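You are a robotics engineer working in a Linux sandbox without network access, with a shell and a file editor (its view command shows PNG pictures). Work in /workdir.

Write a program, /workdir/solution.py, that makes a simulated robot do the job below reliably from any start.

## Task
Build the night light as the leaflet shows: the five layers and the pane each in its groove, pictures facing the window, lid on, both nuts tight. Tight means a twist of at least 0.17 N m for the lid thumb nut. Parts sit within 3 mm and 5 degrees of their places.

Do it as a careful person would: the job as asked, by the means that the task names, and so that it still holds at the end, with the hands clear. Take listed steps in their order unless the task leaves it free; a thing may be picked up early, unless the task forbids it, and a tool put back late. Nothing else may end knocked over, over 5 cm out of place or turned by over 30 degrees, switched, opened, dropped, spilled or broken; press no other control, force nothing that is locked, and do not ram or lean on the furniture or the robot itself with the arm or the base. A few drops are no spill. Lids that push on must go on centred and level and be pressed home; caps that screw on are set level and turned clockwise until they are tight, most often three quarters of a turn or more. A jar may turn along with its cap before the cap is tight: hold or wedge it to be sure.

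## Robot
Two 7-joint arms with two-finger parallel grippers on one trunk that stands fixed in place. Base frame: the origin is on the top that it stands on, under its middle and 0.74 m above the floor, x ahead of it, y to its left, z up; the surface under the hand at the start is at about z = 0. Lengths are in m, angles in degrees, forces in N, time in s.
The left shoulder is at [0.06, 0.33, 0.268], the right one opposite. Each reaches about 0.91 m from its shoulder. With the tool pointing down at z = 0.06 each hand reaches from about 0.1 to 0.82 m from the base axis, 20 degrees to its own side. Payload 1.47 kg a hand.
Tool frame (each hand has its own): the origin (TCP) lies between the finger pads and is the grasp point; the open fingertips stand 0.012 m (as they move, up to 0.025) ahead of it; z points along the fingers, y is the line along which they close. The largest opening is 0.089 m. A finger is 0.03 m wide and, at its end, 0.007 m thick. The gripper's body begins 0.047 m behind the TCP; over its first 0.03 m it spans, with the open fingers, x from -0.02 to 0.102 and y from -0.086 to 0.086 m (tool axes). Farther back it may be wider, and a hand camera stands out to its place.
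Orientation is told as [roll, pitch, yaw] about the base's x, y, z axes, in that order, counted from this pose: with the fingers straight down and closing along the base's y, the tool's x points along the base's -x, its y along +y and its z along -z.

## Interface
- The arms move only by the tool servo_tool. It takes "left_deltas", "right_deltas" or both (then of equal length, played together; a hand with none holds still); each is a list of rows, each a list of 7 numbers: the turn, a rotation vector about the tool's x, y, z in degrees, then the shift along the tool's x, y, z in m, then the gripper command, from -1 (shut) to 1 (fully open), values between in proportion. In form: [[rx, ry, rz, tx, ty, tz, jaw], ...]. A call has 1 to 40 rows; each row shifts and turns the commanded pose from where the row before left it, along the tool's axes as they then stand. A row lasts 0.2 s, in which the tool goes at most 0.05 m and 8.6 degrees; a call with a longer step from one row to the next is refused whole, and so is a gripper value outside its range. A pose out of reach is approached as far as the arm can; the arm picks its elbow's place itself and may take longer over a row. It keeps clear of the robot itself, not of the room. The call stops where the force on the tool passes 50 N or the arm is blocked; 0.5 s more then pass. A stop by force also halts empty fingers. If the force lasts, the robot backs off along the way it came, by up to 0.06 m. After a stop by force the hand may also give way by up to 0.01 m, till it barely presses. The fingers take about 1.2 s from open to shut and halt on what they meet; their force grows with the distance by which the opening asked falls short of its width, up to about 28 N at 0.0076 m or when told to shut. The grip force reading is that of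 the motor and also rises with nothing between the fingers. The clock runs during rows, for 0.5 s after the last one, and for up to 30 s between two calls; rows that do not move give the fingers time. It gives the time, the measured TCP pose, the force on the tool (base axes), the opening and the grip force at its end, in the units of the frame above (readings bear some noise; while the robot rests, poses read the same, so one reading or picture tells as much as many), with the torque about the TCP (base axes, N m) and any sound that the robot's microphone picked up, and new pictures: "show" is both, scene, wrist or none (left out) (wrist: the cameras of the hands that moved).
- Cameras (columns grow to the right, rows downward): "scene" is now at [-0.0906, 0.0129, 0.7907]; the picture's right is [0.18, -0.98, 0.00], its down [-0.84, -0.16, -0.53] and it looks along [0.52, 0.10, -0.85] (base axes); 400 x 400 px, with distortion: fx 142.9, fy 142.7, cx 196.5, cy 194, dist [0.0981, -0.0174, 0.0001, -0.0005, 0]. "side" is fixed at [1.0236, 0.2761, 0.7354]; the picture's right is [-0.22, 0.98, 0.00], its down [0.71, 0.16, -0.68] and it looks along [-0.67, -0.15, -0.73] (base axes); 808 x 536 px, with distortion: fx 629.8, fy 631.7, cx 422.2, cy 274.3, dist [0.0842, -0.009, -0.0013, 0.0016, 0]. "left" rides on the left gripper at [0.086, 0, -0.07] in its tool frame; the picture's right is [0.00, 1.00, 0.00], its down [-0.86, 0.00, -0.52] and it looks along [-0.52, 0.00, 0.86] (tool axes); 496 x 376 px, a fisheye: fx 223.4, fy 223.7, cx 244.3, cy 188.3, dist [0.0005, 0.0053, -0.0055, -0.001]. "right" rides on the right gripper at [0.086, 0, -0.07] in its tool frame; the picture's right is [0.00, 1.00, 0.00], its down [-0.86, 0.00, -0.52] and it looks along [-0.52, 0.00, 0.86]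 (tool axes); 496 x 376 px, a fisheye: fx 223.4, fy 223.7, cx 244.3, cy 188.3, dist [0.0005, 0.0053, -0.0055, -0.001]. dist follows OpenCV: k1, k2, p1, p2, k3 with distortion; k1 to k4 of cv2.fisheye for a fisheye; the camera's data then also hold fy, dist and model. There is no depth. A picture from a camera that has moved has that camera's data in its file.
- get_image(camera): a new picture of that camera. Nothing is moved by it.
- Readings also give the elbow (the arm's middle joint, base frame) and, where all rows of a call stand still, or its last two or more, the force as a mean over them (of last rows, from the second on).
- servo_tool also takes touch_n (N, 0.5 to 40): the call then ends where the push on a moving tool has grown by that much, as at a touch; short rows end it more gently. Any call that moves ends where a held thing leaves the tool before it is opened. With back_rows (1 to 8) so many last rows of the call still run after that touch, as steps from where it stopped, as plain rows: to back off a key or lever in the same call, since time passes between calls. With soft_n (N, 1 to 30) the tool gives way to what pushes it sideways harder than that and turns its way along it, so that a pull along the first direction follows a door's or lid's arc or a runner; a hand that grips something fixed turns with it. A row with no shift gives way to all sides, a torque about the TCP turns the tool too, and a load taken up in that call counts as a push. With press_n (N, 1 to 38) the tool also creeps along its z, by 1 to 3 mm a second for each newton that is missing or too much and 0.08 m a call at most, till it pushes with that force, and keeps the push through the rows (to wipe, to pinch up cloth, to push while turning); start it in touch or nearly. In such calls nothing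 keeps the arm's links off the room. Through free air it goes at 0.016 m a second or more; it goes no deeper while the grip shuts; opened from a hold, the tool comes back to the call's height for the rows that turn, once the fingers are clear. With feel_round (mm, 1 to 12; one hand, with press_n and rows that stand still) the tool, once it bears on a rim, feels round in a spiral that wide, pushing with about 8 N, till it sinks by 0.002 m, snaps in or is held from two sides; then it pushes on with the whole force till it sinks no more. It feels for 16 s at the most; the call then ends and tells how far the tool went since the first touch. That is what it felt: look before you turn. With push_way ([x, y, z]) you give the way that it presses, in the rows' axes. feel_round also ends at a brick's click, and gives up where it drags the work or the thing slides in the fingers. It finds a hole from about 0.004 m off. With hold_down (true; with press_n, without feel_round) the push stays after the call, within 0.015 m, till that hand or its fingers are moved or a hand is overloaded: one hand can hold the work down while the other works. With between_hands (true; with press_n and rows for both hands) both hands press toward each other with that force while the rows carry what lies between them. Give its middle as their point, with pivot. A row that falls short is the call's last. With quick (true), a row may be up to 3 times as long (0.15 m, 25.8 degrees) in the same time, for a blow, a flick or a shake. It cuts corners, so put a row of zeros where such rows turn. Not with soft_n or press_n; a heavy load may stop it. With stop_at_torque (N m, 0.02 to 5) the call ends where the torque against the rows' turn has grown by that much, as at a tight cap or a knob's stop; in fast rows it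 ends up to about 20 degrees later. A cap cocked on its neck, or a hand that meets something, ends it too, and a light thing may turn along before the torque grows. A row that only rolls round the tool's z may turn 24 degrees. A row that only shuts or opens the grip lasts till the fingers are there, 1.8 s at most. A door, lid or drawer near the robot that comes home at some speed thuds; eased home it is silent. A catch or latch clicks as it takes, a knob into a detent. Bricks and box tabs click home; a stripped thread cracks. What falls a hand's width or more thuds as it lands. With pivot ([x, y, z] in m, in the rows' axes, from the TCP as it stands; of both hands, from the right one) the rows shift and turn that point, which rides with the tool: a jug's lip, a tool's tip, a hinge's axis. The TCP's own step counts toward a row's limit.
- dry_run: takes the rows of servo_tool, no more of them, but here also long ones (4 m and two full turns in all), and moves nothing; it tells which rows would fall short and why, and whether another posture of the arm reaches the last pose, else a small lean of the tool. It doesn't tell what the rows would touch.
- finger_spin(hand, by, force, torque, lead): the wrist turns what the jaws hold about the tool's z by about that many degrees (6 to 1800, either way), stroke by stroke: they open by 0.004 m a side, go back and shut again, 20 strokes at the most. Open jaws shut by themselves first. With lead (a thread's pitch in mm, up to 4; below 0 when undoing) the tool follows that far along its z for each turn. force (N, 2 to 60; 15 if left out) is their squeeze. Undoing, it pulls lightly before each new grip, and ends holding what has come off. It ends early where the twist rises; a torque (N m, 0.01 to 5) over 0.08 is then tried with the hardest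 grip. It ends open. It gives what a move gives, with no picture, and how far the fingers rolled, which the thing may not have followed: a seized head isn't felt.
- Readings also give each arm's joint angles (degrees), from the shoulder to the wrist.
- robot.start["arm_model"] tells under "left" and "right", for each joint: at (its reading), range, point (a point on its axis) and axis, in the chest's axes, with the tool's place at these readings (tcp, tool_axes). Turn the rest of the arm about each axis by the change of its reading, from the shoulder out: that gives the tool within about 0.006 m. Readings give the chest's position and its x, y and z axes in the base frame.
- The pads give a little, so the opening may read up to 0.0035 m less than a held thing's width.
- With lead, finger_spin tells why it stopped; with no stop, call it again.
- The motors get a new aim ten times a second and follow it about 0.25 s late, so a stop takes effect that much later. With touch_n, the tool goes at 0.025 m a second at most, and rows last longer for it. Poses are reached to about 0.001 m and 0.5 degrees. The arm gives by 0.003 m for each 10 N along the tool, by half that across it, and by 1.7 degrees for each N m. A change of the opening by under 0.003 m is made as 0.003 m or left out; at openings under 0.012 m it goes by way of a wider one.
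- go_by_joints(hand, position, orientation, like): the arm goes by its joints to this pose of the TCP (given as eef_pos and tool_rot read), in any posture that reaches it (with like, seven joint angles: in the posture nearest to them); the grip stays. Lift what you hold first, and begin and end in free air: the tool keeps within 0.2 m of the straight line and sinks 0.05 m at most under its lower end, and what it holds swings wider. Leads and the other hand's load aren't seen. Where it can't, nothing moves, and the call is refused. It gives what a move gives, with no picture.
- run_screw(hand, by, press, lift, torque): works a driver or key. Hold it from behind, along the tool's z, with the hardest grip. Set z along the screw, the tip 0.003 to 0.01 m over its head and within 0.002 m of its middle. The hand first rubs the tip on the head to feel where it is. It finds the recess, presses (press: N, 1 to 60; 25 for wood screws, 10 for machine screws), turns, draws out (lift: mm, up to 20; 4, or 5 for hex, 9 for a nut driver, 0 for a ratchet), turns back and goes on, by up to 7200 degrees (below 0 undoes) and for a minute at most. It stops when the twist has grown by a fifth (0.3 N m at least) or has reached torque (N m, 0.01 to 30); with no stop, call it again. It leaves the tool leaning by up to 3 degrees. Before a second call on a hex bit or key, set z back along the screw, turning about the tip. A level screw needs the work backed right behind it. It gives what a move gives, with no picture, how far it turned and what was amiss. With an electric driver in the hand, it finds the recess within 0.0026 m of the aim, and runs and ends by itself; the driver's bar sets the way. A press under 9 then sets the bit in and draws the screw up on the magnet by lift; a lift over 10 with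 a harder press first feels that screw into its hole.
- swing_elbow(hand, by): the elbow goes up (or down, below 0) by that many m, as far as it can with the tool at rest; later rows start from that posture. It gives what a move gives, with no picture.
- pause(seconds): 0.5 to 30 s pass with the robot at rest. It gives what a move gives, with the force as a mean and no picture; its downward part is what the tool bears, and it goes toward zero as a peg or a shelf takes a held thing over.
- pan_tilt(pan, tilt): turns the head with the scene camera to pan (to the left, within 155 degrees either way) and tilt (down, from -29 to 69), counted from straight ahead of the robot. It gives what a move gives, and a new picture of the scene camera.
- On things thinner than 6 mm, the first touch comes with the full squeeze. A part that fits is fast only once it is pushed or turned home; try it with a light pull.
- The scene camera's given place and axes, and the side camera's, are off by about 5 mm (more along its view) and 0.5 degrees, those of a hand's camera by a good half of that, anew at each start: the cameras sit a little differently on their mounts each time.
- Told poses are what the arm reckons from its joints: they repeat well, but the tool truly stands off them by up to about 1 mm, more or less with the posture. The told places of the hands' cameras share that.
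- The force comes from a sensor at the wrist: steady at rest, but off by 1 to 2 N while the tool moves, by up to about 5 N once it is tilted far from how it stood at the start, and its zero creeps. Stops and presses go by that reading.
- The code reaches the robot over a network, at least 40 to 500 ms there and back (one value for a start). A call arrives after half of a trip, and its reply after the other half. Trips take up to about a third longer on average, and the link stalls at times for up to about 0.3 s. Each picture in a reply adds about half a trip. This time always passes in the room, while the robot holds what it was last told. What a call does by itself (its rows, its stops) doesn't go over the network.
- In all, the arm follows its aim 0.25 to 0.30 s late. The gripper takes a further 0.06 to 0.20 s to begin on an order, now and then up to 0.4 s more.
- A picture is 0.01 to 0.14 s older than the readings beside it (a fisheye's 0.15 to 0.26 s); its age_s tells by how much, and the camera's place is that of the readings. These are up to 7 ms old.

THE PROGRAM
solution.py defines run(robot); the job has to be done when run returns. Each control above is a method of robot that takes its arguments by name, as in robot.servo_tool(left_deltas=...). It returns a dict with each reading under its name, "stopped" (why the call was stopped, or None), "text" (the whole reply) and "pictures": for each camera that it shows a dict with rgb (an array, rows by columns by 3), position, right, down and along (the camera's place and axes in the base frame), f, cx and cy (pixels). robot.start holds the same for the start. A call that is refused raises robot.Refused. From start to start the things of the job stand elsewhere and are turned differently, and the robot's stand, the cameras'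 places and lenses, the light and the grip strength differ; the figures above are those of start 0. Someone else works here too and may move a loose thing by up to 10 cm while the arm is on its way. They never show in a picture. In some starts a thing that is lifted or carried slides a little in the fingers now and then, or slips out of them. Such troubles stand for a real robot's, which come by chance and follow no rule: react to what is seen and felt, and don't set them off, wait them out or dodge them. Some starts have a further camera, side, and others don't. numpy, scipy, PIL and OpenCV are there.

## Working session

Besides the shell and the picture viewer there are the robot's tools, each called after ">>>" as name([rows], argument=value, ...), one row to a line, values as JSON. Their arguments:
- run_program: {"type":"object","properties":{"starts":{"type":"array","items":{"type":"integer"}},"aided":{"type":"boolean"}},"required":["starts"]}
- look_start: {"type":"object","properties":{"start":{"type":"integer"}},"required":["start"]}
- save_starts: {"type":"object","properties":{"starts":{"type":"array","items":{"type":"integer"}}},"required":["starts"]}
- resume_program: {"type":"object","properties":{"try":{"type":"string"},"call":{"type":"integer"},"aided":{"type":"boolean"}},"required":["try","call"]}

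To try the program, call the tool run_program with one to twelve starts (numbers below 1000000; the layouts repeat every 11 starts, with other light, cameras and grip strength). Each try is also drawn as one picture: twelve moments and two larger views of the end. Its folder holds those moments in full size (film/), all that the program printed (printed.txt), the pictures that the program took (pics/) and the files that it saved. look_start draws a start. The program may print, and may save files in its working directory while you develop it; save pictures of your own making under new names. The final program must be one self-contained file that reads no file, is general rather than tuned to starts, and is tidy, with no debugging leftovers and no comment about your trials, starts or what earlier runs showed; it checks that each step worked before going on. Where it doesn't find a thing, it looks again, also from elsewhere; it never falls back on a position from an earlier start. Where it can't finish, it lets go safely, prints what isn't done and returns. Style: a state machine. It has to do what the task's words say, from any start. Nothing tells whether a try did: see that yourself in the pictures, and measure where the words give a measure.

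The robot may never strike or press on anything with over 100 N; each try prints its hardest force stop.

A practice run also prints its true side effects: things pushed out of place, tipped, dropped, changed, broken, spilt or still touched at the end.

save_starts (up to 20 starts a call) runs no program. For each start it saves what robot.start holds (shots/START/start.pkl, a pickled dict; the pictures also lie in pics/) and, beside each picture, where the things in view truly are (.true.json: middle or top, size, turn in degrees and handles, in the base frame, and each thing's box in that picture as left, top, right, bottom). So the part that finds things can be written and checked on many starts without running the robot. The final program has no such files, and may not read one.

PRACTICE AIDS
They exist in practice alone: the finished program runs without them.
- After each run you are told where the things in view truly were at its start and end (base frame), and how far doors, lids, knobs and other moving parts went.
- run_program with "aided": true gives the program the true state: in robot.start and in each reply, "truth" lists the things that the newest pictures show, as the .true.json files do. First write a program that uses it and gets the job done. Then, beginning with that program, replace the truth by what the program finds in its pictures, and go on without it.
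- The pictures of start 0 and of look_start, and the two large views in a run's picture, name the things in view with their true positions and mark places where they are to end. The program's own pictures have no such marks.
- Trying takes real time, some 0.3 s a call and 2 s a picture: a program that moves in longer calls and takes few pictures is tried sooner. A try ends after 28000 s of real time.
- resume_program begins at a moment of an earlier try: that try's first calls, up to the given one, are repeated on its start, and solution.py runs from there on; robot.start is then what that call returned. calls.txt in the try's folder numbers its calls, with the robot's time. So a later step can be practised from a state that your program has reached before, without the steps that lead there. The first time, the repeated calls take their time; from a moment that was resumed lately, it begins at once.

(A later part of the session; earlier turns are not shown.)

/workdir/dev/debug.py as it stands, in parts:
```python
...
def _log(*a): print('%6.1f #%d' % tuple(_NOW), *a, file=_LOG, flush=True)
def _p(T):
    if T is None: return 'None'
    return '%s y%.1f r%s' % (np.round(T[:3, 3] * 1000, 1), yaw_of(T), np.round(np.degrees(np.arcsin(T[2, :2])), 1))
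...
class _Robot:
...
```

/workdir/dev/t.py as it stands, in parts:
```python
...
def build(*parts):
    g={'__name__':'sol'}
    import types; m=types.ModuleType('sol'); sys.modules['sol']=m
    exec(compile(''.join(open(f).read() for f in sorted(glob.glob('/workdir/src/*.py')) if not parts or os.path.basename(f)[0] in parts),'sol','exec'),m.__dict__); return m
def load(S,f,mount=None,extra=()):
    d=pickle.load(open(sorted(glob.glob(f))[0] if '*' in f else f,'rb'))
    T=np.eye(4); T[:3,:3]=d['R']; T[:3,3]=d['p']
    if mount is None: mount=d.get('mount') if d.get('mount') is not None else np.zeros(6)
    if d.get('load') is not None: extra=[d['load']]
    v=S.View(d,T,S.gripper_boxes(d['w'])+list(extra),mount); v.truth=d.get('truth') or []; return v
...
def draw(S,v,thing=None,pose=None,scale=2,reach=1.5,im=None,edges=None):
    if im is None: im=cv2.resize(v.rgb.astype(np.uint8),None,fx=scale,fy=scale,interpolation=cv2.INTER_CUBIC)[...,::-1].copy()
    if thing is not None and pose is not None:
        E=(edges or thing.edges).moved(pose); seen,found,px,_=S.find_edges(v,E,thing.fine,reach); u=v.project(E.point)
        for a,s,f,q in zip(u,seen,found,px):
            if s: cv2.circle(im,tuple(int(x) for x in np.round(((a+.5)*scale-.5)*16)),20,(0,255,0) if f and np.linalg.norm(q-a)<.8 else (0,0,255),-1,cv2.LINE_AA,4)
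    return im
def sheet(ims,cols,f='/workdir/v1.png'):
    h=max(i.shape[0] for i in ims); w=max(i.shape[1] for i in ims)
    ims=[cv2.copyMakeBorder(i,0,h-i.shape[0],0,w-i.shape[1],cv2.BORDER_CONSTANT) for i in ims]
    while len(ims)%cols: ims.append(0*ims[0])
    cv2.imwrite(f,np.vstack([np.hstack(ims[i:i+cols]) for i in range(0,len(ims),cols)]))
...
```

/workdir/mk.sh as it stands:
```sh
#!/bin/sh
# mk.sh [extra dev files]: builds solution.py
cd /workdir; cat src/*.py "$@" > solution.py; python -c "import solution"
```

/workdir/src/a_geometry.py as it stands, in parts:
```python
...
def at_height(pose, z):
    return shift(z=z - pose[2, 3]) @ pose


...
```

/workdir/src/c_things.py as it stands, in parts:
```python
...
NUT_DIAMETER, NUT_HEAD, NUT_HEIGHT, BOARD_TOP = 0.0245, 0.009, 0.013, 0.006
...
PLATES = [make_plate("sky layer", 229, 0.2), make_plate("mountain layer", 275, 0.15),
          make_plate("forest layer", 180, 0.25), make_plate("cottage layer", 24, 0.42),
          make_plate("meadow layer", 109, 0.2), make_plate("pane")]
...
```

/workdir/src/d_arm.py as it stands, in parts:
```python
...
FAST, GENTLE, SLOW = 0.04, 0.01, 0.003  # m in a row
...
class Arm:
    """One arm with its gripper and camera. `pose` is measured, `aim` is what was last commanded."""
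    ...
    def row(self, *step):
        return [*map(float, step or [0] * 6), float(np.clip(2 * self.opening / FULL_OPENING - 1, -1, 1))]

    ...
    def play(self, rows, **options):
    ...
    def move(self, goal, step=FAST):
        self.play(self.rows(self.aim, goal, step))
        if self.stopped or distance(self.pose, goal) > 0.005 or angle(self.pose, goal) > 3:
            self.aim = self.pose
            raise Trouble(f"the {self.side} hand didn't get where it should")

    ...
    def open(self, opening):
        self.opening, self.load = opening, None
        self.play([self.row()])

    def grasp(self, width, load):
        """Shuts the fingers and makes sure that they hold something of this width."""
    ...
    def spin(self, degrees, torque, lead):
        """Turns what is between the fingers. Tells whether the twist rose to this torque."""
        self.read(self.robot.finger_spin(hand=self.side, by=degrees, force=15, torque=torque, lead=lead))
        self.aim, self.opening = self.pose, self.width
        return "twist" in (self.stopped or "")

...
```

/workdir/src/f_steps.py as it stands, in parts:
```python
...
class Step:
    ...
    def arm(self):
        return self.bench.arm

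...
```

```bash
cd /workdir && grep -n -A28 "pane FIND" runs/019_start1/log.txt | head -50 | cut -c1-220; echo ======; grep -A14 "cottage layer FIND" runs/019_start9/log.txt | head -30 | cut -c1-220; echo =====;  grep -A50 "lid FIND" runs/019_start2/log.txt | head -60 | cut -c1-220
```

```text
225: 261.2 #202 pane FIND
226- 262.8 #203     jaws 0.024 0.024 T [ 0.02 -0.07  0.02]
227- 262.8 #203     fit pane [26] [438.5 153.9 103. ] y0.9 r[0. 0.] sup 0.93 
228- 266.4 #207   look 38 left [392.8 152.9 188.9] y-179.1 r[-0.2 -0. ]
229- 266.4 #207     fit pane [38] [440.9 150.6 103. ] y1.1 r[0. 0.] sup 0.93 
230- 269.7 #211   look 39 left [489.4 151.6 188.2] y-179.1 r[-0.2 -0. ]
231- 269.7 #211     fit pane [38, 39] [440.9 150.8 103. ] y1.1 r[0. 0.] sup 0.81 
232- 269.7 #211 pane PICK
233- 276.3 #216     settled [ 0.2 -0.3  0.2 -0.6] [441.2 150.4 135.9] y-179.0 r[-0.1 -0. ]
234- 277.3 #217     stop [0.4408, 0.1506, 0.136] [0.1, -0.1, -179.0] F [-1.2, 0.0, 2.1] [0.0, -0.07, 0.01] w 0.024 J7 28.3 stopped in row 2 (left hand): the force on the tool changed by as much as was asked; the commande
235- 278.3 #218     stop [0.4406, 0.1512, 0.1362] [0.1, -0.1, -179.0] F [-0.7, -0.2, 1.4] [0.03, -0.11, 0.01] w 0.024 J7 28.4 stopped in row 2 (left hand): the force on the tool changed by as much as was asked; the comma
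236- 278.3 #218     felt False [440.6 151.2 136.2] y-179.0 r[-0.1  0.1] goal z 110.0
237- 278.3 #218 TROUBLE the fingers met something on their way down -> FIND
238: 278.3 #218 pane FIND
239- 279.1 #219     jaws 0.024 0.024 T [ 0.02 -0.12  0.02]
240- 282.8 #223   look 40 left [395.7 149.5 187.8] y-178.9 r[ 0.  -0.3]
241- 282.8 #223     fit pane [40] [441.  151.1 103. ] y1.0 r[0. 0.] sup 0.80 
242- 286.1 #227   look 41 left [490.  153.1 188.4] y-178.9 r[ 0.  -0.3]
243- 286.1 #227     fit pane [40, 41] [441.  150.9 103. ] y1.0 r[0. 0.] sup 0.79 
244- 286.1 #227 pane PICK
245- 292.8 #232     settled [ 0.1 -0.3  0.1  0.5] [441.3 150.8 135.7] y-178.6 r[-0.1 -0.1]
246- 293.8 #233     stop [0.4415, 0.1503, 0.1365] [-0.1, -0.2, -178.6] F [-0.9, 0.1, 2.1] [-0.03, -0.09, 0.0] w 0.024 J7 28.5 stopped in row 2 (left hand): the force on the tool changed by as much as was asked; the comma
247- 294.8 #234     stop [0.4409, 0.151, 0.1362] [-0.1, -0.3, -178.6] F [-0.8, 0.0, 1.0] [-0.01, -0.06, 0.0] w 0.024 J7 28.6 stopped in row 2 (left hand): the force on the tool changed by as much as was asked; the comman
248- 294.8 #234     felt False [440.9 151.  136.2] y-178.6 r[-0.3 -0.1] goal z 110.0
249- 294.8 #234 TROUBLE the fingers met something on their way down -> FIND
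250: 294.8 #234 pane FIND
251- 295.6 #235     jaws 0.024 0.024 T [ 0.01 -0.08  0.01]
252- 298.5 #239   look 42 left [394.9 150.4 187.5] y-179.1 r[ 0.2 -0.2]
253- 298.5 #239     fit pane [42] [440.9 151.  103. ] y1.0 r[0. 0.] sup 0.96 
254- 301.0 #243   look 43 left [489.7 151.7 188.3] y-179.1 r[0.4 0.2]
255- 301.0 #243     fit pane [42, 43] [440.9 151.2 103. ] y1.0 r[0. 0.] sup 0.83 
256- 301.0 #243 pane PICK
257- 304.6 #246     settled [-0.3  0.5 -0.2 -0. ] [440.5 151.4 135.9] y-179.2 r[0.1 0. ]
258- 305.6 #247     stop [0.4407, 0.1513, 0.1361] [0.0, 0.2, -179.1] F [-0.4, 0.2, 1.7] [0.03, -0.06, 0.0] w 0.024 J7 28.7 stopped in row 2 (left hand): the force on the tool changed by as much as was asked; the commande
259- 306.6 #248     stop [0.4406, 0.1512, 0.1361] [0.1, 0.2, -179.1] F [-0.8, -0.1, 1.1] [0.02, -0.08, 0.01] w 0.024 J7 28.7 stopped in row 2 (left hand): the force on the tool changed by as much as was asked; the comman
260- 306.6 #248     felt False [440.6 151.2 136.1] y-179.1 r[0.2 0.1] goal z 110.0
261- 306.6 #248 TROUBLE the fingers met something on their way down -> FIND
262: 306.6 #248 pane FIND
263- 307.4 #249     jaws 0.024 0.024 T [ 0.02 -0.09  0.01]
264- 311.1 #253   look 44 left [396.1 150.6 187.8] y-179.1 r[0.2 0.1]
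265- 311.1 #253     fit pane [44] [440.6 150.6 103. ] y1.0 r[0. 0.] sup 0.93 
266- 313.8 #257   look 45 left [490.7 151.3 187.7] y-179.1 r[0. 0.]
267- 313.8 #257     fit pane [44, 45] [440.6 150.8 103. ] y1.1 r[0. 0.] sup 0.80 
268- 313.8 #257 pane PICK
269- 323.4 #264       TRUTH sky layer (0.44, 0.136, 0.061) -179.0 1
270- 328.1 #267     settled [ 1.3 -0.6  1.3 -0.8] [441.6 150.1 135.6] y-179.0 r[0.2 0. ]
271- 329.1 #268     stop [0.4417, 0.1497, 0.1364] [0.1, 0.2, -179.1] F [-1.1, 0.2, 3.0] [0.02, -0.03, 0.01] w 0.024 J7 28.6 stopped in row 2 (left hand): the force on the tool changed by as much as was asked; the command
272- 329.1 #268       TRUTH sky layer (0.439, 0.135, 0.062) -179.0 0
273- 330.1 #269     stop [0.4415, 0.1498, 0.1364] [0.1, 0.2, -179.1] F [-0.9, -0.1, 1.2] [0.04, -0.05, 0.01] w 0.024 J7 28.6 stopped in row 2 (left hand): the force on the tool changed by as much as was asked; the comman
274- 330.1 #269     felt False [441.5 149.8 136.4] y-179.1 r[0.2 0.1] goal z 110.0
======
 173.0 #131 cottage layer FIND
 174.7 #132     jaws 0.024 0.024 T [ 0.01  0.04 -0.01]
 174.7 #132     fit cottage layer [1] [577.7  51.2 103. ] y2.5 r[-0.  -0.9] sup 0.45 
 179.1 #135   look 28 left [419.8 150.8 339.6] y90.0 r[ 0.3 -0.2]
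 179.1 #135     fit cottage layer [28] [764.5  49.6 103. ] y0.7 r[-0.  -6.2] sup 0.57 
 183.3 #136 TROUBLE the left hand didn't get where it should -> FIND
 183.3 #136 cottage layer FIND
 184.2 #137     jaws 0.024 0.024 T [-0.01  0.03 -0.02]
 184.2 #137     fit cottage layer [28] [764.5  49.6 103. ] y0.7 r[-0.  -6.2] sup 0.57 
 186.0 #138 TROUBLE the left hand didn't get where it should -> FIND
 186.0 #138 cottage layer FIND
 186.8 #139     jaws 0.024 0.024 T [ 0.03  0.02 -0.02]
 186.8 #139     fit cottage layer [28] [764.5  49.6 103. ] y0.7 r[-0.  -6.2] sup 0.57 
 188.6 #140 TROUBLE the left hand didn't get where it should -> FIND
 188.6 #140 cottage layer FIND
 189.5 #141     jaws 0.024 0.024 T [ 0.03  0.   -0.02]
 189.5 #141     fit cottage layer [28] [764.5  49.6 103. ] y0.7 r[-0.  -6.2] sup 0.57 
 191.3 #142 TROUBLE the left hand didn't get where it should -> FIND
 191.3 #142 cottage layer FIND
 192.2 #143     jaws 0.024 0.024 T [ 0.01  0.   -0.01]
 192.2 #143     fit cottage layer [28] [764.5  49.6 103. ] y0.7 r[-0.  -6.2] sup 0.57 
 193.9 #144 TROUBLE the left hand didn't get where it should -> FIND
 193.9 #144 cottage layer FIND
 194.8 #145     jaws 0.024 0.024 T [ 0.01  0.01 -0.02]
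 194.8 #145     fit cottage layer [28] [764.5  49.6 103. ] y0.7 r[-0.  -6.2] sup 0.57 
 196.6 #146 TROUBLE the left hand didn't get where it should -> FINISH
 196.6 #146 cottage layer FINISH
 200.3 #148 END cpu 15
=====
 302.3 #235 lid FIND
 305.6 #237     jaws 0.0887 0.0887 T [ 0.02 -0.03  0.  ]
 313.6 #241   look 42 right [410.9 123.7 220. ] y-179.9 r[-0.1 -0.1]
 313.6 #241     fit case [42] [457.7 125.2   0. ] y-15.8 r[0. 0.] sup 0.92 
 315.9 #244   look 43 right [421.2 194.7 219.8] y-179.9 r[-0.1 -0.1]
 318.6 #247   look 44 right [420.6  54.7 219.7] y-179.9 r[-0.1 -0.1]
 321.5 #250   look 45 right [426.3  63.8 280.5] y-135.2 r[ 0.2 -0.1]
 325.4 #254   look 46 right [407.3  38.4 219.6] y-89.9 r[0.3 0. ]
 327.7 #257   look 47 right [507.1  38.3 219.4] y-89.9 r[0.3 0. ]
 331.8 #260   look 48 right [502.8 124.5 220.1] y-0.1 r[ 0.1 -0.2]
 331.8 #260     fit case [42] [457.7 125.2   0.4] y-15.9 r[0. 0.] sup 0.92 
 331.8 #260     fit case [43] [457.3 124.7   0.4] y-15.9 r[0. 0.] sup 0.93 
 331.8 #260     fit case [44] [458.  125.7  -0.1] y-15.8 r[0. 0.] sup 0.84 
 331.8 #260     fit case [45] [457.2 125.5   0. ] y-15.8 r[0. 0.] sup 0.95 
 331.8 #260     fit case [46] [456.2 124.6   0.7] y-15.7 r[0. 0.] sup 0.96 
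 331.8 #260     fit case [47] [455.7 125.1   0.1] y-15.7 r[0. 0.] sup 0.87 
 331.8 #260     fit case [48] [455.8 122.7   0.4] y-15.8 r[0. 0.] sup 0.96 
 331.8 #260     fit case [42, 43, 44, 45, 46, 47, 48] [456.8 124.    0. ] y-15.5 r[0. 0.] sup 0.85 [ 1.77 -0.25  0.66 -0.24 -0.03 -0.39]
 333.7 #261     jaws 0.06 0.0599 T [ 0.04 -0.04  0.  ]
 333.7 #261     fit lid [1] [162.3 103.3  11.1] y-11.3 r[0. 0.] sup 0.97 
 341.5 #266   look 49 right [216.4  92.4 180.3] y-11.4 r[-0.1  0.1]
 341.5 #266     fit lid [49] [166.2 101.4  16.1] y-11.3 r[0. 0.] sup 0.98 
 341.5 #268 lid PICK
 345.6 #273   look 50 right [165.3 100.9  89.5] y-11.4 r[-0.1  0.1]
 345.6 #273     fit lid [50] [166.2 101.6  15.8] y-11.2 r[0. 0.] sup 0.90 
 348.2 #274     felt True [165.4 101.3  48.8] y-11.4 r[-0.1  0.1] goal z 48.8
 349.6 #275     jaws 0.0 0.034 T [ 0.09 -0.04  0.01]
 349.6 #275     grip [-0.61  0.   33.23] [0. 0. 0.]
 353.4 #276       TRUTH lamp lid (0.166, 0.101, 0.182) 169.0 0
 353.4 #276 lid AIM
 358.0 #277       TRUTH lamp lid (0.461, 0.236, 0.201) 165.0 0
 358.0 #277 TROUBLE the right hand didn't get where it should -> AIM
 358.0 #277 lid AIM
 358.9 #278       TRUTH lamp lid (0.461, 0.237, 0.2) 165.0 0
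 358.9 #278 TROUBLE the right hand didn't get where it should -> AIM
 358.9 #278 lid AIM
 359.7 #279       TRUTH lamp lid (0.463, 0.236, 0.2) 165.0 0
 359.7 #279 TROUBLE the right hand didn't get where it should -> AIM
 359.7 #279 lid AIM
 360.5 #280 TROUBLE the right hand didn't get where it should -> AIM
 360.5 #280 lid AIM
 361.3 #281       TRUTH lamp lid (0.464, 0.235, 0.199) 165.0 0
 361.3 #281 TROUBLE the right hand didn't get where it should -> AIM
 361.3 #281 lid AIM
 362.1 #282       TRUTH lamp lid (0.464, 0.236, 0.199) 165.0 0
 362.1 #282 TROUBLE the right hand didn't get where it should -> FINISH
 362.1 #282 lid FINISH
 366.2 #283       TRUTH lamp lid (0.419, -0.33, 0.401) 180.0 0
 366.2 #283 END cpu 19
```

```bash
cd /workdir && grep -A200 "pane FIND" runs/019_start3/log.txt | grep -v "fit lid \[[0-9]*\] .* sup 0.[0-5]" | head -170 | cut -c1-260
```

```text
 229.1 #185 pane FIND
 230.6 #186     jaws 0.024 0.0239 T [ 0.   -0.02  0.  ]
 230.6 #186     fit pane [1] [669.8 100.9 103. ] y1.1 r[0. 0.] sup 1.00 
 235.2 #190   look 37 left [623.1 100.5 187.3] y-179.0 r[ 0.2 -0.1]
 235.2 #190     fit pane [37] [670.3 101.6 103. ] y1.0 r[0. 0.] sup 1.00 
 237.7 #194   look 38 left [718.5 103.2 187.4] y-179.0 r[ 0.2 -0.1]
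 237.7 #194     fit pane [37, 38] [670.2 101.5 103. ] y0.9 r[0. 0.] sup 0.63 
 237.7 #194 TROUBLE the pane isn't standing as it seemed -> FIND
 237.7 #194 pane FIND
 238.6 #195     jaws 0.024 0.0239 T [-0.01 -0.06 -0.01]
 238.6 #195     fit pane [1] [669.8 100.9 103. ] y1.1 r[0. 0.] sup 1.00 
 241.8 #198   look 39 left [623.3 100.8 187.1] y-179.0 r[0.2 0. ]
 241.8 #198     fit pane [39] [670.1 101.4 103. ] y1.0 r[0. 0.] sup 0.93 
 244.4 #202   look 40 left [718.5 103.1 187.4] y-179.0 r[ 0.2 -0.1]
 244.4 #202     fit pane [39, 40] [670.2 101.4 103. ] y0.9 r[0. 0.] sup 0.80 
 244.4 #202 pane PICK
 250.9 #207     settled [-0.5 -0.4 -0.5 -0.1] [670.  101.3 134.4] y-179.0 r[-0.2  0.1]
 252.4 #208     felt True [670.4 101.5 110.2] y-178.9 r[-0.2  0.1] goal z 110.0
 253.8 #209     jaws 0.0 0.0027 T [-0.01 -0.1   0.  ]
 253.8 #209     grip [-0.19  0.    7.1 ] [-0.  0.  0.]
 257.2 #210       TRUTH night light pane (0.67, 0.101, 0.193) -179.0 0
 257.2 #210 pane AIM
 260.2 #211       TRUTH night light pane (0.451, 0.164, 0.193) -162.0 0
 261.2 #212       TRUTH night light pane (0.451, 0.165, 0.194) -162.0 0
 261.2 #213   look 41 left [450.9 164.9 250.1] y-161.6 r[-0.1 -0.1]
 261.2 #213     fit case [41] [462.3 128.9   0. ] y18.4 r[0. 0.] sup 0.90 
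 262.6 #214       TRUTH night light pane (0.451, 0.164, 0.172) -162.0 0
 263.6 #215       TRUTH night light pane (0.451, 0.164, 0.173) -162.0 0
 263.6 #216   look 42 left [450.6 164.5 229.1] y-161.6 r[-0.1 -0.1]
 263.6 #216     fit case [42] [462.2 128.6   0. ] y18.5 r[0. 0.] sup 0.85 
 263.6 #216     fit pane [42] [451.3 165.3 222. ] y18.3 r[-0.1  0.1] sup 1.00 
 263.6 #216     grip [ 0.88 -0.52  7.1 ] [ 0.    0.   -0.13]
 265.1 #217       TRUTH night light pane (0.45, 0.163, 0.17) -162.0 0
 265.1 #217     settled [-0.4  0.4 -0.2 -0. ] [449.6 163.5 226.4] y-161.6 r[-0.1 -0.1]
 265.1 #217 pane PLACE
 269.7 #218       TRUTH night light pane (0.45, 0.163, 0.074) -161.0 0
 269.7 #218     felt True [449.6 163.7 130.3] y-161.2 r[-0.1 -0.1] goal z 130.1
 271.0 #219       TRUTH night light pane (0.45, 0.164, 0.062) -162.0 0
 271.0 #219     jaws 0.008 0.008 T [ 0.01 -0.08  0.  ]
 272.2 #220 pane CHECK
 274.1 #223   look 43 left [406.9 150.  195.9] y-161.2 r[-0.1 -0.1]
 274.1 #223     fit case [43] [462.2 128.7   0. ] y18.4 r[0. 0.] sup 0.93 
 274.1 #223     fit pane [43] [449.4 164.8 110. ] y18.3 r[0. 0.] sup 1.00 
 274.1 #223 pane NEXT
 274.1 #223 lid FIND
 278.2 #225     jaws 0.0887 0.0888 T [-0.04  0.06  0.01]
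 286.1 #229   look 44 right [416.  128.9 219.3] y180.0 r[-0.2 -0.1]
 286.1 #229     fit case [44] [462.2 129.6   0. ] y18.4 r[0. 0.] sup 0.49 
 286.1 #229     fit case [1] [465.5 127.8   0. ] y18.4 r[0. 0.] sup 0.68 
 289.4 #232   look 45 right [419.5 128.6 219.3] y180.0 r[-0.2 -0.1]
 289.4 #232     fit case [45] [462.1 129.9   0. ] y18.6 r[0. 0.] sup 0.48 
 293.7 #235   look 46 right [419.8 150.2 339.7] y-90.1 r[-0.1  0. ]
 293.7 #235     fit case [46] [461.3 127.    0. ] y18.4 r[0. 0.] sup 0.90 
 300.3 #239   look 47 right [415.  127.8 219.8] y-179.9 r[-0.2  0. ]
 300.3 #239     fit case [47] [462.2 129.9   0. ] y18.4 r[0. 0.] sup 0.50 
 302.4 #240 TROUBLE the right hand didn't get where it should -> FIND
 302.4 #240 lid FIND
 303.2 #241     jaws 0.0887 0.0888 T [-0.09  0.07  0.02]
 306.9 #245   look 48 right [416.1 128.9 220.4] y-179.9 r[ 0.  -0.1]
 306.9 #245     fit case [48] [462.4 129.6   0. ] y18.5 r[0. 0.] sup 0.52 
 309.9 #248   look 49 right [427.3 198.9 220.9] y-179.9 r[0. 0.]
 313.9 #251   look 50 right [426.5  60.1 220.2] y180.0 r[0.2 0. ]
 316.8 #254   look 51 right [432.   69.1 280.4] y-135.2 r[0.2 0.1]
 322.1 #258   look 52 right [413.   43.4 220.6] y-90.2 r[0.  0.4]
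 324.4 #261   look 53 right [512.6  43.6 220.1] y-90.1 r[-0.1  0.2]
 328.4 #264   look 54 right [508.9 129.2 220.5] y-0.1 r[-0.1 -0. ]
 328.4 #264     fit case [48] [462.3 129.5   2.2] y18.4 r[0. 0.] sup 0.88 
 328.4 #264     fit case [49] [462.3 129.4   2.2] y18.4 r[0. 0.] sup 0.88 
 328.4 #264     fit case [50] [461.8 130.1   1.7] y18.5 r[0. 0.] sup 0.90 
 328.4 #264     fit case [51] [461.  129.2   2. ] y18.4 r[0. 0.] sup 0.87 
 328.4 #264     fit case [52] [460.9 127.5   2.5] y18.4 r[0. 0.] sup 0.92 
 328.4 #264     fit case [53] [460.5 127.4   2.4] y18.4 r[0. 0.] sup 0.86 
 328.4 #264     fit case [54] [462.9 126.1   2.3] y18.4 r[0. 0.] sup 0.96 
 328.4 #264     fit case [48, 49, 50, 51, 52, 53, 54] [462.5 127.8   0. ] y18.3 r[0. 0.] sup 0.86 [ 1.58 -2.63  1.52 -0.33  0.01  0.12]
 330.4 #265     jaws 0.06 0.0601 T [-0.12  0.07  0.01]
 330.4 #265     fit lid [46] [236.4 122.8  14.6] y6.1 r[0. 0.] sup 1.00 
 337.9 #270   look 55 right [292.6 128.4 179.7] y5.9 r[0. 0.]
 337.9 #270     fit lid [55] [240.9 123.3  16.3] y6.0 r[0. 0.] sup 0.86 
 337.9 #272 lid PICK
 341.9 #277   look 56 right [241.6 123.4  88.9] y5.9 r[0. 0.]
 341.9 #277     fit lid [56] [240.4 123.3  15.6] y6.0 r[0. 0.] sup 0.84 
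 344.5 #278     felt True [240.5 123.3  48.6] y5.9 r[0. 0.] goal z 48.6
 345.9 #279     jaws 0.0 0.034 T [-0.01  0.04 -0.01]
 345.9 #279     grip [ 0.14  0.   33.15] [0. 0. 0.]
 349.7 #280       TRUTH lamp lid (0.24, 0.124, 0.182) -174.0 0
 349.7 #280 lid AIM
 354.8 #281       TRUTH lamp lid (0.424, 0.256, 0.204) 18.0 0
 355.8 #282       TRUTH lamp lid (0.424, 0.256, 0.203) 18.0 0
 355.8 #283   look 57 right [424.5 255.7 221.4] y-161.6 r[0.1 0.2]
 355.8 #283     fit case [57] [462.4 127.4   0. ] y18.4 r[0. 0.] sup 0.93 
 358.1 #284       TRUTH lamp lid (0.462, 0.128, 0.204) 18.0 0
 359.1 #285       TRUTH lamp lid (0.462, 0.128, 0.168) 18.0 0
 360.1 #287   look 58 right [461.9 127.5 186.9] y-161.6 r[0.1 0.2]
 360.1 #287     fit lid [58] [462.3 128.  154.4] y-161.7 r[0.1 0.1] sup 0.81 
 360.1 #287     grip [ 0.53 -0.47 32.53] [-0.07 -0.22 -0.09]
 361.6 #288       TRUTH lamp lid (0.462, 0.128, 0.156) 18.0 0
 363.2 #289       TRUTH lamp lid (0.462, 0.128, 0.155) 18.0 0
 363.2 #289     settled [0.1 0.1 0.  0.4] [461.9 127.1 173.1] y-161.6 r[0.2 0.2]
 363.2 #289 lid PLACE
 366.2 #290     stop [0.4627, 0.1269, 0.1445] [0.1, 0.2, -161.6] F [0.8, 0.5, -0.4] [0.02, 0.02, -0.01] w 0.034 J7 33.3 stopped in row 12 (right hand): the force on the tool changed by as much as was asked; the commanded pose now lies on the row's line, as far
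 366.2 #290       TRUTH lamp lid (0.463, 0.128, 0.126) 18.0 0
 367.5 #291     stop [0.4622, 0.1269, 0.1444] [0.1, 0.3, -161.7] F [-0.2, 0.0, -0.1] [0.02, -0.03, 0.02] w 0.034 J7 33.4 stopped in row 3 (right hand): the force on the tool changed by as much as was asked; the commanded pose now lies on the row's line, as far
 367.5 #291       TRUTH lamp lid (0.462, 0.128, 0.126) 18.0 0
 367.5 #291     felt False [462.2 126.9 144.4] y-161.7 r[0.3 0.1] goal z 138.5
 368.6 #292     jaws 0.05 0.0504 T [-0.06  0.04  0.01]
 369.8 #293 lid CHECK
 371.7 #296   look 59 right [447.2 122.4 209.9] y-161.4 r[-0.  -0.1]
 371.7 #296     fit lid [59] [462.7 127.5 111.9] y18.1 r[0. 0.] sup 0.91 
 371.7 #296     fit stud [59] [386.2 102.1 131.9] y18.1 r[0. 0.] sup 0.75 
 371.7 #296     fit stud [59] [539.5 153.4 131.9] y18.1 r[0. 0.] sup 1.00 
 371.7 #296 lid NEXT
 371.7 #296 first nut FIND
 373.2 #297     jaws 0.05 0.0504 T [-0.07  0.11  0.02]
 373.2 #297     fit nut [46] [265.6 237.6  19. ] y-0.0 r[0. 0.] sup 0.79 
 380.4 #302   look 60 right [350.4 236.9 180.6] y0.2 r[0.  0.2]
 380.4 #302     fit nut [60] [268.8 236.9  19. ] y-0.0 r[0. 0.] sup 0.94 
 380.4 #304 first nut PICK
 384.1 #309   look 61 right [268.  235.7  67.2] y0.2 r[0.  0.2]
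 384.1 #309     fit nut [60, 61] [268.8 237.1  18.6] y-0.0 r[0. 0.] sup 0.96 
 387.3 #311     settled [-0.3  0.1] [268.4 237.1  47. ] y0.1 r[-0.1  0.3]
 388.5 #312     felt True [269.4 237.2  32.2] y0.1 r[-0.2 -0.2] goal z 32.1
 390.1 #313       TRUTH nut (0.268, 0.237, 0.013) 0
 390.1 #313     jaws 0.0 0.0248 T [-0.05  0.07  0.02]
 390.1 #313     grip [ 0.48  0.   13.07] [0. 0. 0.]
 391.3 #314     stop [0.2684, 0.2373, 0.0718] [-0.1, -0.2, 0.1] F [0.5, 0.6, -0.1] [-0.09, 0.09, 0.02] w 0.0 J7 -93.6 stopped in row 4 (right hand): the held thing left the tool; the commanded pose is now the measured one
 391.3 #314       TRUTH nut (0.27, 0.237, 0.013) 1
 391.3 #314 TROUBLE it slipped out of the fingers -> FIND
 391.3 #314 first nut FIND
 392.9 #315       TRUTH nut (0.27, 0.237, 0.013) 0
 392.9 #315     jaws 0.05 0.0504 T [-0.07  0.06  0.01]
 396.4 #320   look 62 right [354.5 236.7 180.3] y0.1 r[-0.2 -0.2]
 396.4 #320     fit nut [62] [269.6 236.2  18.6] y-0.0 r[0. 0.] sup 0.94 
 396.4 #322 first nut PICK
 400.1 #327   look 63 right [269.5 236.   67.2] y0.1 r[ 0.1 -0. ]
 400.1 #327     fit nut [62, 63] [269.6 236.3  19.6] y-0.0 r[0. 0.] sup 0.92 
 406.3 #331     settled [-0.2 -0.3] [269.5 236.1  48.4] y0.1 r[ 0.2 -0.2]
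 407.7 #332     felt True [269.6 236.5  33.6] y0.1 r[-0.3 -0.1] goal z 33.1
 409.1 #333       TRUTH nut (0.27, 0.236, 0.013) 0
 409.1 #333     jaws 0.0 0.0244 T [-0.05  0.07  0.01]
 409.1 #333     grip [-0.01  0.   13.64] [0. 0. 0.]
 410.5 #334       TRUTH nut (0.269, 0.236, 0.052) 0
 413.2 #335       TRUTH nut (0.269, 0.236, 0.159) 0
 413.2 #335 first nut AIM
 418.3 #336       TRUTH nut (0.457, 0.126, 0.164) 0
 419.4 #337       TRUTH nut (0.457, 0.125, 0.164) 0
 419.4 #338   look 64 right [458.  125.1 184.5] y-162.0 r[ 0.  -0.1]
 419.4 #338     fit lid [64] [462.6 127.3 111.7] y18.2 r[0. 0.] sup 0.89 
 419.4 #338     fit stud [64] [539.8 153.  132. ] y18.2 r[0. 0.] sup 1.00 
 419.4 #338     fit ? [64] [458.  125.1 171.3] y-162.0 r[ 0.  -0.1] sup 1.00 
 421.8 #339       TRUTH nut (0.539, 0.152, 0.164) 0
 422.7 #340       TRUTH nut (0.538, 0.152, 0.149) 0
 423.9 #341       TRUTH nut (0.538, 0.152, 0.142) 0
 425.4 #342       TRUTH nut (0.539, 0.153, 0.142) 0
 425.4 #342     settled [ 0.1 -0.2] [539.9 152.8 162.9] y-162.0 r[ 0.1 -0.1]
 425.4 #342 first nut PLACE
 427.8 #343     stop [0.5396, 0.1525, 0.1511] [-0.1, 0.1, -162.0] F [0.9, 0.5, 0.5] [-0.04, 0.12, 0.02] w 0.0231 J7 29.7 stopped in row 9 (right hand): the force on the tool changed by as much as was asked; the commanded pose now lies on the row's line, as far
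 427.8 #343       TRUTH night light case (0.463, 0.128, 0.066) -162.0 0
 427.8 #343       TRUTH lamp lid (0.463, 0.127, 0.126) 18.0 0
 427.8 #343       TRUTH nut (0.539, 0.153, 0.13) 0
 429.0 #344     stop [0.5396, 0.1525, 0.1511] [0.0, 0.1, -161.9] F [1.3, 0.8, 0.6] [-0.11, 0.13, 0.04] w 0.0231 J7 29.7 stopped in row 3 (right hand): the force on the tool changed by as much as was asked; the commanded pose now lies on the row's line, as far 
 429.0 #344     felt False [539.6 152.5 151.1] y-161.9 r[0.1 0. ] goal z 146.2
 430.1 #345     jaws 0.034 0.0344 T [-0.07  0.14  0.01]
 430.1 #345 first nut RUN_DOWN
 493.0 #347     stop [0.5416, 0.1513, 0.1481] [0.7, 0.0, 57.8] F [0.3, 0.8, 0.0] [-0.11, 0.05, 0.01] w 0.0353 J7 161.3 fingers rolled: 1040.0 | strokes: 7
 493.0 #347       TRUTH night light case (0.464, 0.127, 0.066) -163.0 0
 493.0 #347       TRUTH lamp lid (0.464, 0.126, 0.126) 17.0 0
 493.0 #347       TRUTH nut (0.541, 0.151, 0.128) 0
 493.0 #347 TROUBLE the nut doesn't run down its thread -> FIND
 493.0 #347 first nut FIND
 494.2 #348     jaws 0.05 0.0504 T [-0.09  0.04  0.02]
```

```bash
cd /workdir && grep -n -B3 -A12 finger_spin dev/e12.py | cut -c1-220; grep -h -i "rolled" runs/01[45]_start*/printed.txt runs/01[45]_start*/log.txt 2>/dev/null | cut -c1-420 | head -24
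```

```text
116-            b.servo([[0,0,0,0,0,0,-1]]*3,press_n=6,feel_round=2); print(tail(b.last)); b.sync(); b.show('felt')
117-        w.snap(b,'nutdown')
118-        for i in range(3):
119:            b.last=robot.finger_spin(hand='right',by=1080,force=15,torque=0.25,lead=1.0); b.sync(); b.show('spin t=%.0f'%b.last['time_s']); print(tail(b.last))
120-            if b.last['stopped']: break
121-        b.jaw=2*0.04/0.0887-1; y=rpy_of(b.R)[2]
122-        b.go(at(b.p,0.22),(0,0,y),quiet=True); print(b.last['right_joint angles'])
123-        if y>60: y-=360
124-        b.go(at(b.p,0.23),(0,0,y/2),quiet=True); b.go(at(C+ex*0.045,0.23),(0,0,0),quiet=True); w.snap(b,'nutdone')
125-    b.go([0.42,0.0,0.40],quiet=True)
fingers rolled: 1080.0 | strokes: 7
fingers rolled: 392.0 | strokes: 5 | stopped: the twist at the wrist rose to the torque asked for
fingers rolled: 1080.0 | strokes: 7
fingers rolled: 373.0 | strokes: 5 | stopped: the twist at the wrist rose to the torque asked for
fingers rolled: 1080.0 | strokes: 7
fingers rolled: 355.0 | strokes: 5 | stopped: the twist at the wrist rose to the torque asked for
fingers rolled: 1080.0 | strokes: 7
fingers rolled: 376.0 | strokes: 4 | stopped: the twist at the wrist rose to the torque asked for
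fingers rolled: 1080.0 | strokes: 7
fingers rolled: 387.0 | strokes: 5 | stopped: the twist at the wrist rose to the torque asked for
fingers rolled: 1080.0 | strokes: 7
fingers rolled: 387.0 | strokes: 5 | stopped: the twist at the wrist rose to the torque asked for
fingers rolled: 1080.0 | strokes: 7
fingers rolled: 392.0 | strokes: 4 | stopped: the twist at the wrist rose to the torque asked for
fingers rolled: 1080.0 | strokes: 7
fingers rolled: 368.0 | strokes: 5 | stopped: the twist at the wrist rose to the torque asked for
fingers rolled: 1080.0 | strokes: 7
fingers rolled: 380.0 | strokes: 6 | stopped: the twist at the wrist rose to the torque asked for
fingers rolled: 1080.0 | strokes: 7
fingers rolled: 397.0 | strokes: 5 | stopped: the twist at the wrist rose to the torque asked for
fingers rolled: 1080.0 | strokes: 7
fingers rolled: 377.0 | strokes: 4 | stopped: the twist at the wrist rose to the torque asked for
```

```bash
cd /workdir && cat > dev/e15.py <<'E'

def run(robot):
    r = _Robot(robot); arm = Arm(r, 'right'); arm.opening = 0.034
    arm.move(at_height(arm.pose, 0.1505), SLOW)
    for i in range(3):
        if arm.spin(1080, 0.1, 1.0): break
    _log('spun', _p(arm.pose), r.reply['right_joint angles'], arm.width)
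    arm.play([arm.row()] * 3); _log('rest', arm.torque, r.reply['right_force'])
    arm.grasp(NUT_DIAMETER, None)
    arm.play([arm.row()] * 3); _log('gripped', _p(arm.pose), arm.torque * 100, r.reply['right_force'], r.reply['right_grip_force'])
    for i in range(14):
        arm.play([arm.row(0, 0, 1.5, 0, 0, 0)] * 2 + [arm.row()] * 2)
        _log('turn', i, _p(arm.pose), arm.torque * 100, r.reply['right_force'], [t['yaw'] for t in r.reply.get('truth', []) if 'yaw' in t and ('nut' in t['name'] or 'case' in t['name'])])
        if abs(arm.torque[2]) > 0.36: break
    arm.open(0.04)
    _log(r.reply['text'])
E
./mk.sh dev/debug.py dev/e15.py
```

```text
(no output)
```

>>> resume_program(try="019_start3", call=345, aided=true)

```text
start 3: the program ran to its end; ended at 563 s after 21 calls; force stops 0; side effects: none; picture: runs/020_start3/film.png
truly, at the start (base frame, m): night light case middle [0.462, 0.128, 0.066], turned -162.0 degrees; sky layer middle [0.67, 0.138, 0.054], turned -179.0 degrees; mountain layer middle [0.672, 0.024, 0.054], turned -179.0 degrees; forest layer middle [0.668, 0.214, 0.054], turned -179.0 degrees; cottage layer middle [0.671, 0.062, 0.054], turned -179.0 degrees; meadow layer middle [0.669, 0.176, 0.054], turned -179.0 degrees; night light pane middle [0.671, 0.1, 0.054], turned -179.0 degrees; lamp lid middle [0.24, 0.124, 0.03], turned -174.0 degrees; lid thumb nut middle [0.268, 0.238, 0.013], turned 96.0 degrees; lid thumb nut middle [0.189, 0.229, 0.013], turned 96.0 degrees; night light leaflet middle [0.419, -0.147, 0.133], turned -177.0 degrees; lamp lid board middle [0.235, 0.169, 0.008], turned -174.0 degrees; layer rack middle [0.67, 0.119, 0.008], turned -179.0 degrees
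truly, at the end (base frame, m): night light case middle [0.457, 0.15, 0.066], turned -180.0 degrees; sky layer middle [0.457, 0.113, 0.062], turned -180.0 degrees; mountain layer middle [0.457, 0.127, 0.062], turned -180.0 degrees; forest layer middle [0.457, 0.142, 0.062], turned -180.0 degrees; cottage layer middle [0.457, 0.158, 0.062], turned -180.0 degrees; meadow layer middle [0.457, 0.173, 0.062], turned -180.0 degrees; night light pane middle [0.456, 0.188, 0.062], turned -180.0 degrees; lamp lid middle [0.457, 0.149, 0.126], turned 0.0 degrees; lid thumb nut middle [0.538, 0.151, 0.127], turned -89.0 degrees; lid thumb nut middle [0.189, 0.229, 0.013], turned 96.0 degrees; layer rack middle [0.67, 0.119, 0.008], turned -179.0 degrees; night light leaflet middle [0.419, -0.147, 0.133], turned -177.0 degrees; lamp lid board middle [0.235, 0.169, 0.008], turned -174.0 degrees; yellow t-shirt middle [0.846, -0.152, 0.023], its own corners (two of the hem, then the upper outer ends) [[0.935, -0.133, 0.002], [0.865, -0.074, 0.015], [0.791, -0.065, 0.011], [0.881, -0.254, 0.001]], the middle of its top edge [0.739, -0.12, 0.014], 24% lying open
```

```bash
cd /workdir && grep -v TRUTH runs/020_start3/log.txt | cut -c1-260
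```

```text
 493.4 #2     stop [0.5401, 0.1509, 0.1481] [0.6, 0.3, 58.0] F [0.2, 0.6, 0.2] [-0.09, 0.05, 0.02] w 0.0353 J7 161.3 fingers rolled: 1040.0 | strokes: 7
 538.4 #3     stop [0.5407, 0.1505, 0.147] [-0.3, -0.3, -117.5] F [0.5, 0.5, 0.2] [-0.08, 0.09, 0.01] w 0.0353 J7 -12.5 fingers rolled: 400.0 | strokes: 5 | stopped: the twist at the wrist rose to the torque asked for
 538.4 #3 spun [540.7 150.5 147. ] y-117.5 r[-0.3 -0.3] [36.9, 49.7, 14.8, 58.2, -11.5, 73.8, -12.5] 0.0353
 539.5 #4 rest [-0.08  0.08  0.01] [0.4, 0.5, 0.0]
 540.9 #5     jaws 0.0 0.0231 T [-0.18  0.13 -0.02]
 542.1 #6 gripped [540.7 150.5 147.1] y-117.6 r[-0.3 -0.3] [-12.  25.  -1.] [0.5, 0.4, 0.3] 28.2
 543.5 #7 turn 0 [540.7 150.6 147. ] y-120.3 r[-0.3 -0.3] [-13.   0.  15.] [0.9, 1.1, -0.3] [-163.0, -53.0, 96.0]
 544.9 #8 turn 1 [540.7 150.6 147. ] y-123.5 r[-0.2 -0.3] [ 1. 27. 11.] [0.9, 0.0, 0.3] [-163.0, -56.0, 96.0]
 546.2 #9 turn 2 [540.8 150.6 147. ] y-126.5 r[-0.2 -0.3] [-5. 12. 21.] [0.3, 0.5, 0.3] [-163.0, -59.0, 96.0]
 547.6 #10 turn 3 [540.8 150.6 147. ] y-129.1 r[-0.2 -0.3] [-12.  15.  14.] [0.8, 0.4, 0.2] [-163.0, -61.0, 96.0]
 549.0 #11 turn 4 [540.8 150.7 147. ] y-132.0 r[-0.2 -0.2] [-13.  -7.  24.] [1.2, 1.3, -0.1] [-163.0, -63.0, 96.0]
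 550.4 #12 turn 5 [540.9 150.6 147. ] y-135.1 r[-0.2 -0.2] [-27.  -6.  28.] [0.4, 1.1, -0.3] [-163.0, -66.0, 96.0]
 551.8 #13 turn 6 [541.1 150.3 147. ] y-138.2 r[-0.2 -0.2] [-28.   5.  26.] [0.3, 0.3, 0.0] [-163.0, -68.0, 96.0]
 553.1 #14 turn 7 [541.2 150.1 147. ] y-141.1 r[-0.2 -0.1] [-27.   1.  35.] [0.9, 0.7, -0.1] [-163.0, -71.0, 96.0]
 554.5 #15 turn 8 [540.5 150.  147.1] y-144.0 r[-0.8 -0.2] [-9. 11. 22.] [-0.6, -3.3, 0.9] [-164.0, -72.0, 96.0]
 555.9 #16 turn 9 [539.4 149.4 146.9] y-147.2 r[-0.7 -0.1] [-26.   8.  23.] [-1.6, -2.1, 1.2] [-166.0, -75.0, 96.0]
 557.3 #17 turn 10 [538.7 149.8 146.8] y-150.2 r[-0.6  0. ] [-26.  15.  18.] [-3.0, -3.3, 1.3] [-169.0, -78.0, 96.0]
 558.6 #18 turn 11 [538.9 150.7 147.1] y-153.3 r[-0.9 -0.2] [-7. 16. 23.] [-3.3, -2.6, 1.2] [-173.0, -81.0, 96.0]
 560.0 #19 turn 12 [538.2 150.5 146.7] y-156.3 r[-0.5 -0.3] [-9. 14. 19.] [-3.6, -1.5, 1.7] [-176.0, -85.0, 96.0]
 561.4 #20 turn 13 [539.3 150.7 146.8] y-159.4 r[-0.6 -0.3] [-13.  19.  21.] [-2.9, -0.8, 1.7] [-179.0, -89.0, 96.0]
 562.6 #21     jaws 0.04 0.0397 T [-0.08  0.09  0.01]
 562.6 #21 time_s: 562.6
left_eef_pos: [0.4988, 0.4203, 0.3298]
left_tool_rot: [0.1, 0.1, -179.9]
left_force: [-0.4, -0.2, -0.2]
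left_mean force: [-0.48, -0.17, -0.21]
left_torque: [0.02, -0.07, -0.01]
left_grip_width: 0.008
left_grip_force: 0.2
left_joint angles: [53.1, -12.7, -58.2, 106.8, -10.9, 80.1, -2.4]
left_elbow: [0.073, 0.3869, 0.56]
right_eef_pos: [0.5406, 0.1505, 0.1472]
right_tool_rot: [-0.3, -0.5, -159.9]
right_force: [0.5, 0.5, 0.0]
right_mean force: [-0.33, 0.31, 0.4]
right_torque: [-0.08, 0.09, 0.01]
right_grip_width: 0.0397
right_grip_force: 0.1
right_joint angles: [40.6, 49.0, 7.7, 58.3, -5.6, 73.4, 27.2]
right_elbow: [0.2491, -0.1582, 0.421]
right joints allow a turn about the tool's z of: [160.0, -210.0]
chest position: [-0.0001, -0.0001, 0.2679]
chest axes: [[1.0, 0.0, 0.0], [0.0, 1.0, 0.0], [0.0, 0.0, 1.0]]
head pan, tilt: [10.6, 54.7]
```

```bash
cd /workdir && cat > dev/e15.py <<'E'

def run(robot):
    r = _Robot(robot); arm = Arm(r, 'right'); arm.opening = 0.034
    arm.move(at_height(arm.pose, 0.1505), SLOW)
    for i in range(3):
        if arm.spin(1080, 0.1, 1.0): break
    _log('spun', _p(arm.pose), r.reply['right_joint angles'], arm.width)
    def tw(n, **k):
        z = []
        for _ in range(n):
            arm.play([arm.row()], **k); z.append(arm.torque[2])
        return np.array(z) * 100
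    _log('rest', tw(4))
    for rep in range(2):
        arm.grasp(NUT_DIAMETER, None)
        _log('gripped', tw(6))
        arm.play([arm.row()] * 6, press_n=8); _log('pressed', _p(arm.pose), r.reply['right_force'], r.reply['text'][-200:].replace('\n', '|'))
        _log('pressing', tw(6), r.reply['right_force'])
        for i in range(8):
            arm.play([arm.row(0, 0, 1.5, 0, 0, 0)] * (1 if rep else 2), press_n=8)
            z = tw(6)
            _log('turn', i, _p(arm.pose), z, '%.1f' % z.mean(), r.reply['right_force'], [t['yaw'] for t in r.reply.get('truth', []) if 'yaw' in t and ('nut' in t['name'] or 'case' in t['name'])])
            if z.mean() > 28 + 3 * rep: break
        arm.open(0.034); arm.move(at_height(arm.pose, 0.148), SLOW)
E
./mk.sh dev/debug.py dev/e15.py
```

```text
(no output)
```

>>> resume_program(try="019_start3", call=345, aided=true)

```text
start 3: the program ran to its end; ended at 623 s after 102 calls; force stops 0; side effects: light lid is still touched; picture: runs/021_start3/film.png
truly, at the start (base frame, m): night light case middle [0.462, 0.128, 0.066], turned -162.0 degrees; sky layer middle [0.67, 0.138, 0.054], turned -179.0 degrees; mountain layer middle [0.672, 0.024, 0.054], turned -179.0 degrees; forest layer middle [0.668, 0.214, 0.054], turned -179.0 degrees; cottage layer middle [0.671, 0.062, 0.054], turned -179.0 degrees; meadow layer middle [0.669, 0.176, 0.054], turned -179.0 degrees; night light pane middle [0.671, 0.1, 0.054], turned -179.0 degrees; lamp lid middle [0.24, 0.124, 0.03], turned -174.0 degrees; lid thumb nut middle [0.268, 0.238, 0.013], turned 96.0 degrees; lid thumb nut middle [0.189, 0.229, 0.013], turned 96.0 degrees; night light leaflet middle [0.419, -0.147, 0.133], turned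 -177.0 degrees; lamp lid board middle [0.235, 0.169, 0.008], turned -174.0 degrees; layer rack middle [0.67, 0.119, 0.008], turned -179.0 degrees
truly, at the end (base frame, m): night light case middle [0.463, 0.128, 0.066], turned -163.0 degrees; cottage layer middle [0.462, 0.135, 0.062], turned -163.0 degrees; meadow layer middle [0.457, 0.149, 0.062], turned -163.0 degrees; night light pane middle [0.452, 0.163, 0.062], turned -163.0 degrees; lamp lid middle [0.463, 0.127, 0.126], turned 17.0 degrees; lid thumb nut middle [0.541, 0.151, 0.126], turned -69.0 degrees; lid thumb nut middle [0.189, 0.229, 0.013], turned 96.0 degrees; layer rack middle [0.67, 0.119, 0.008], turned -179.0 degrees; night light leaflet middle [0.419, -0.147, 0.133], turned -177.0 degrees; lamp lid board middle [0.235, 0.169, 0.008], turned -174.0 degrees; yellow t-shirt middle [0.846, -0.152, 0.023], its own corners (two of the hem, then the upper outer ends) [[0.935, -0.133, 0.002], [0.865, -0.074, 0.015], [0.791, -0.065, 0.011], [0.881, -0.254, 0.001]], the middle of its top edge [0.739, -0.12, 0.014], 24% lying open
```

```bash
cd /workdir && grep -v TRUTH runs/021_start3/log.txt | cut -c1-300
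```

```text
 493.4 #2     stop [0.5401, 0.1509, 0.1481] [0.6, 0.3, 58.0] F [0.2, 0.6, 0.2] [-0.09, 0.05, 0.02] w 0.0353 J7 161.3 fingers rolled: 1040.0 | strokes: 7
 538.4 #3     stop [0.5407, 0.1505, 0.147] [-0.3, -0.3, -117.5] F [0.5, 0.5, 0.2] [-0.08, 0.09, 0.01] w 0.0353 J7 -12.5 fingers rolled: 400.0 | strokes: 5 | stopped: the twist at the wrist rose to the torque asked for
 538.4 #3 spun [540.7 150.5 147. ] y-117.5 r[-0.3 -0.3] [36.9, 49.7, 14.8, 58.2, -11.5, 73.8, -12.5] 0.0353
 541.8 #7 rest [1. 1. 1. 1.]
 543.1 #8     jaws 0.0 0.0231 T [-0.05 -0.05 -0.01]
 547.8 #14 gripped [ 2. -1. -2. -4. -2. -3.]
 549.6 #15 pressed [540.7 150.5 147. ] y-117.6 r[-0.2 -0.3] [-3.1, -2.8, 7.9] oints allow a turn about the tool's z of: [200.0, -170.0]|chest position: [-0.0001, -0.0001, 0.2679]|chest axes: [[1.0, 0.0, 0.0002], [0.0, 1.0, 0.0], [-0.0002, 0.0, 1.0]]|head pan, tilt: [10.6, 54.7]
 554.5 #21 pressing [-2. -1. -1. -2.  0. -1.] [-2.8, -2.6, 8.1]
 560.1 #28 turn 0 [540.9 150.8 146.9] y-120.4 r[ 0.1 -0.1] [12.  8.  8.  7.  7.  7.] 8.2 [-2.7, -2.9, 7.9] [-163.0, -53.0, 96.0]
 565.7 #35 turn 1 [541.1 150.9 146.9] y-123.4 r[-0.1 -0.4] [18. 13. 10.  8.  9.  8.] 11.0 [-2.6, -2.8, 7.8] [-163.0, -55.0, 96.0]
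 571.4 #42 turn 2 [541.  151.  146.7] y-126.3 r[-0.1 -0.1] [14. 13. 11. 10.  9.  7.] 10.7 [-1.9, -2.8, 8.8] [-163.0, -57.0, 96.0]
 577.2 #49 turn 3 [541.1 151.  146.6] y-129.4 r[ 0.  -0.2] [16. 15. 13. 13.  7. 13.] 12.8 [-0.8, -2.2, 8.5] [-163.0, -60.0, 96.0]
 582.8 #56 turn 4 [541.1 150.8 146.5] y-132.5 r[-0.2 -0.4] [18. 12. 12. 11. 10. 11.] 12.3 [-1.0, -2.4, 8.1] [-163.0, -63.0, 96.0]
 588.6 #63 turn 5 [541.2 150.8 146.4] y-135.4 r[-0.1 -0.4] [18. 16. 14. 12. 13. 13.] 14.3 [-1.3, -1.7, 8.3] [-163.0, -66.0, 96.0]
 594.4 #70 turn 6 [541.2 150.8 146.2] y-138.2 r[ 0.  -0.3] [22. 17. 16. 16. 15. 14.] 16.7 [-0.7, -1.6, 8.4] [-163.0, -68.0, 96.0]
 600.0 #77 turn 7 [541.5 151.1 145.4] y-141.3 r[ 0.2 -0.2] [19. 15. 16. 15. 14. 14.] 15.5 [0.3, 0.4, 7.0] [-163.0, -68.0, 96.0]
 601.6 #78     jaws 0.034 0.0336 T [-0.09  0.1   0.01]
 603.6 #80     jaws 0.0 0.0235 T [-0.15  0.16  0.05]
 608.3 #86 gripped [11. 11. 10. 16.  8. 16.]
 610.1 #87 pressed [542.  151.9 144.9] y-141.0 r[0.5 0. ] [-0.4, 0.2, 7.2] oints allow a turn about the tool's z of: [180.0, -200.0]|chest position: [-0.0001, -0.0001, 0.2679]|chest axes: [[1.0, 0.0, 0.0001], [0.0, 1.0, 0.0], [-0.0001, 0.0, 1.0]]|head pan, tilt: [10.6, 54.7]
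 614.8 #93 pressing [16. 12. 16. 18. 15. 20.] [0.0, 0.3, 7.5]
 620.3 #100 turn 0 [542.2 151.9 145. ] y-142.2 r[ 0.6 -0.1] [40. 43. 38. 44. 38. 34.] 39.5 [0.0, -0.1, 8.8] [-163.0, -69.0, 96.0]
 621.7 #101     jaws 0.034 0.0336 T [-0.1   0.05  0.02]
```

```bash
cd /workdir/dev && cat > t9.py <<'E'
from t import *
S=build('a','b','c')
ims=[]
for n in (1,28):
    v=load(S,'/workdir/runs/019_start9/v%03d.pkl'%n)
    ims.append(draw(S,v,scale=1.5))
    t=S.PLATES[3].coarse(v.rgb); ims.append(cv2.resize(cv2.cvtColor(np.clip(t*4,0,255).astype(np.uint8),cv2.COLOR_GRAY2BGR),None,fx=1.5,fy=1.5))
sheet(ims,2)
E
python t9.py
```

```text
(no output)
```

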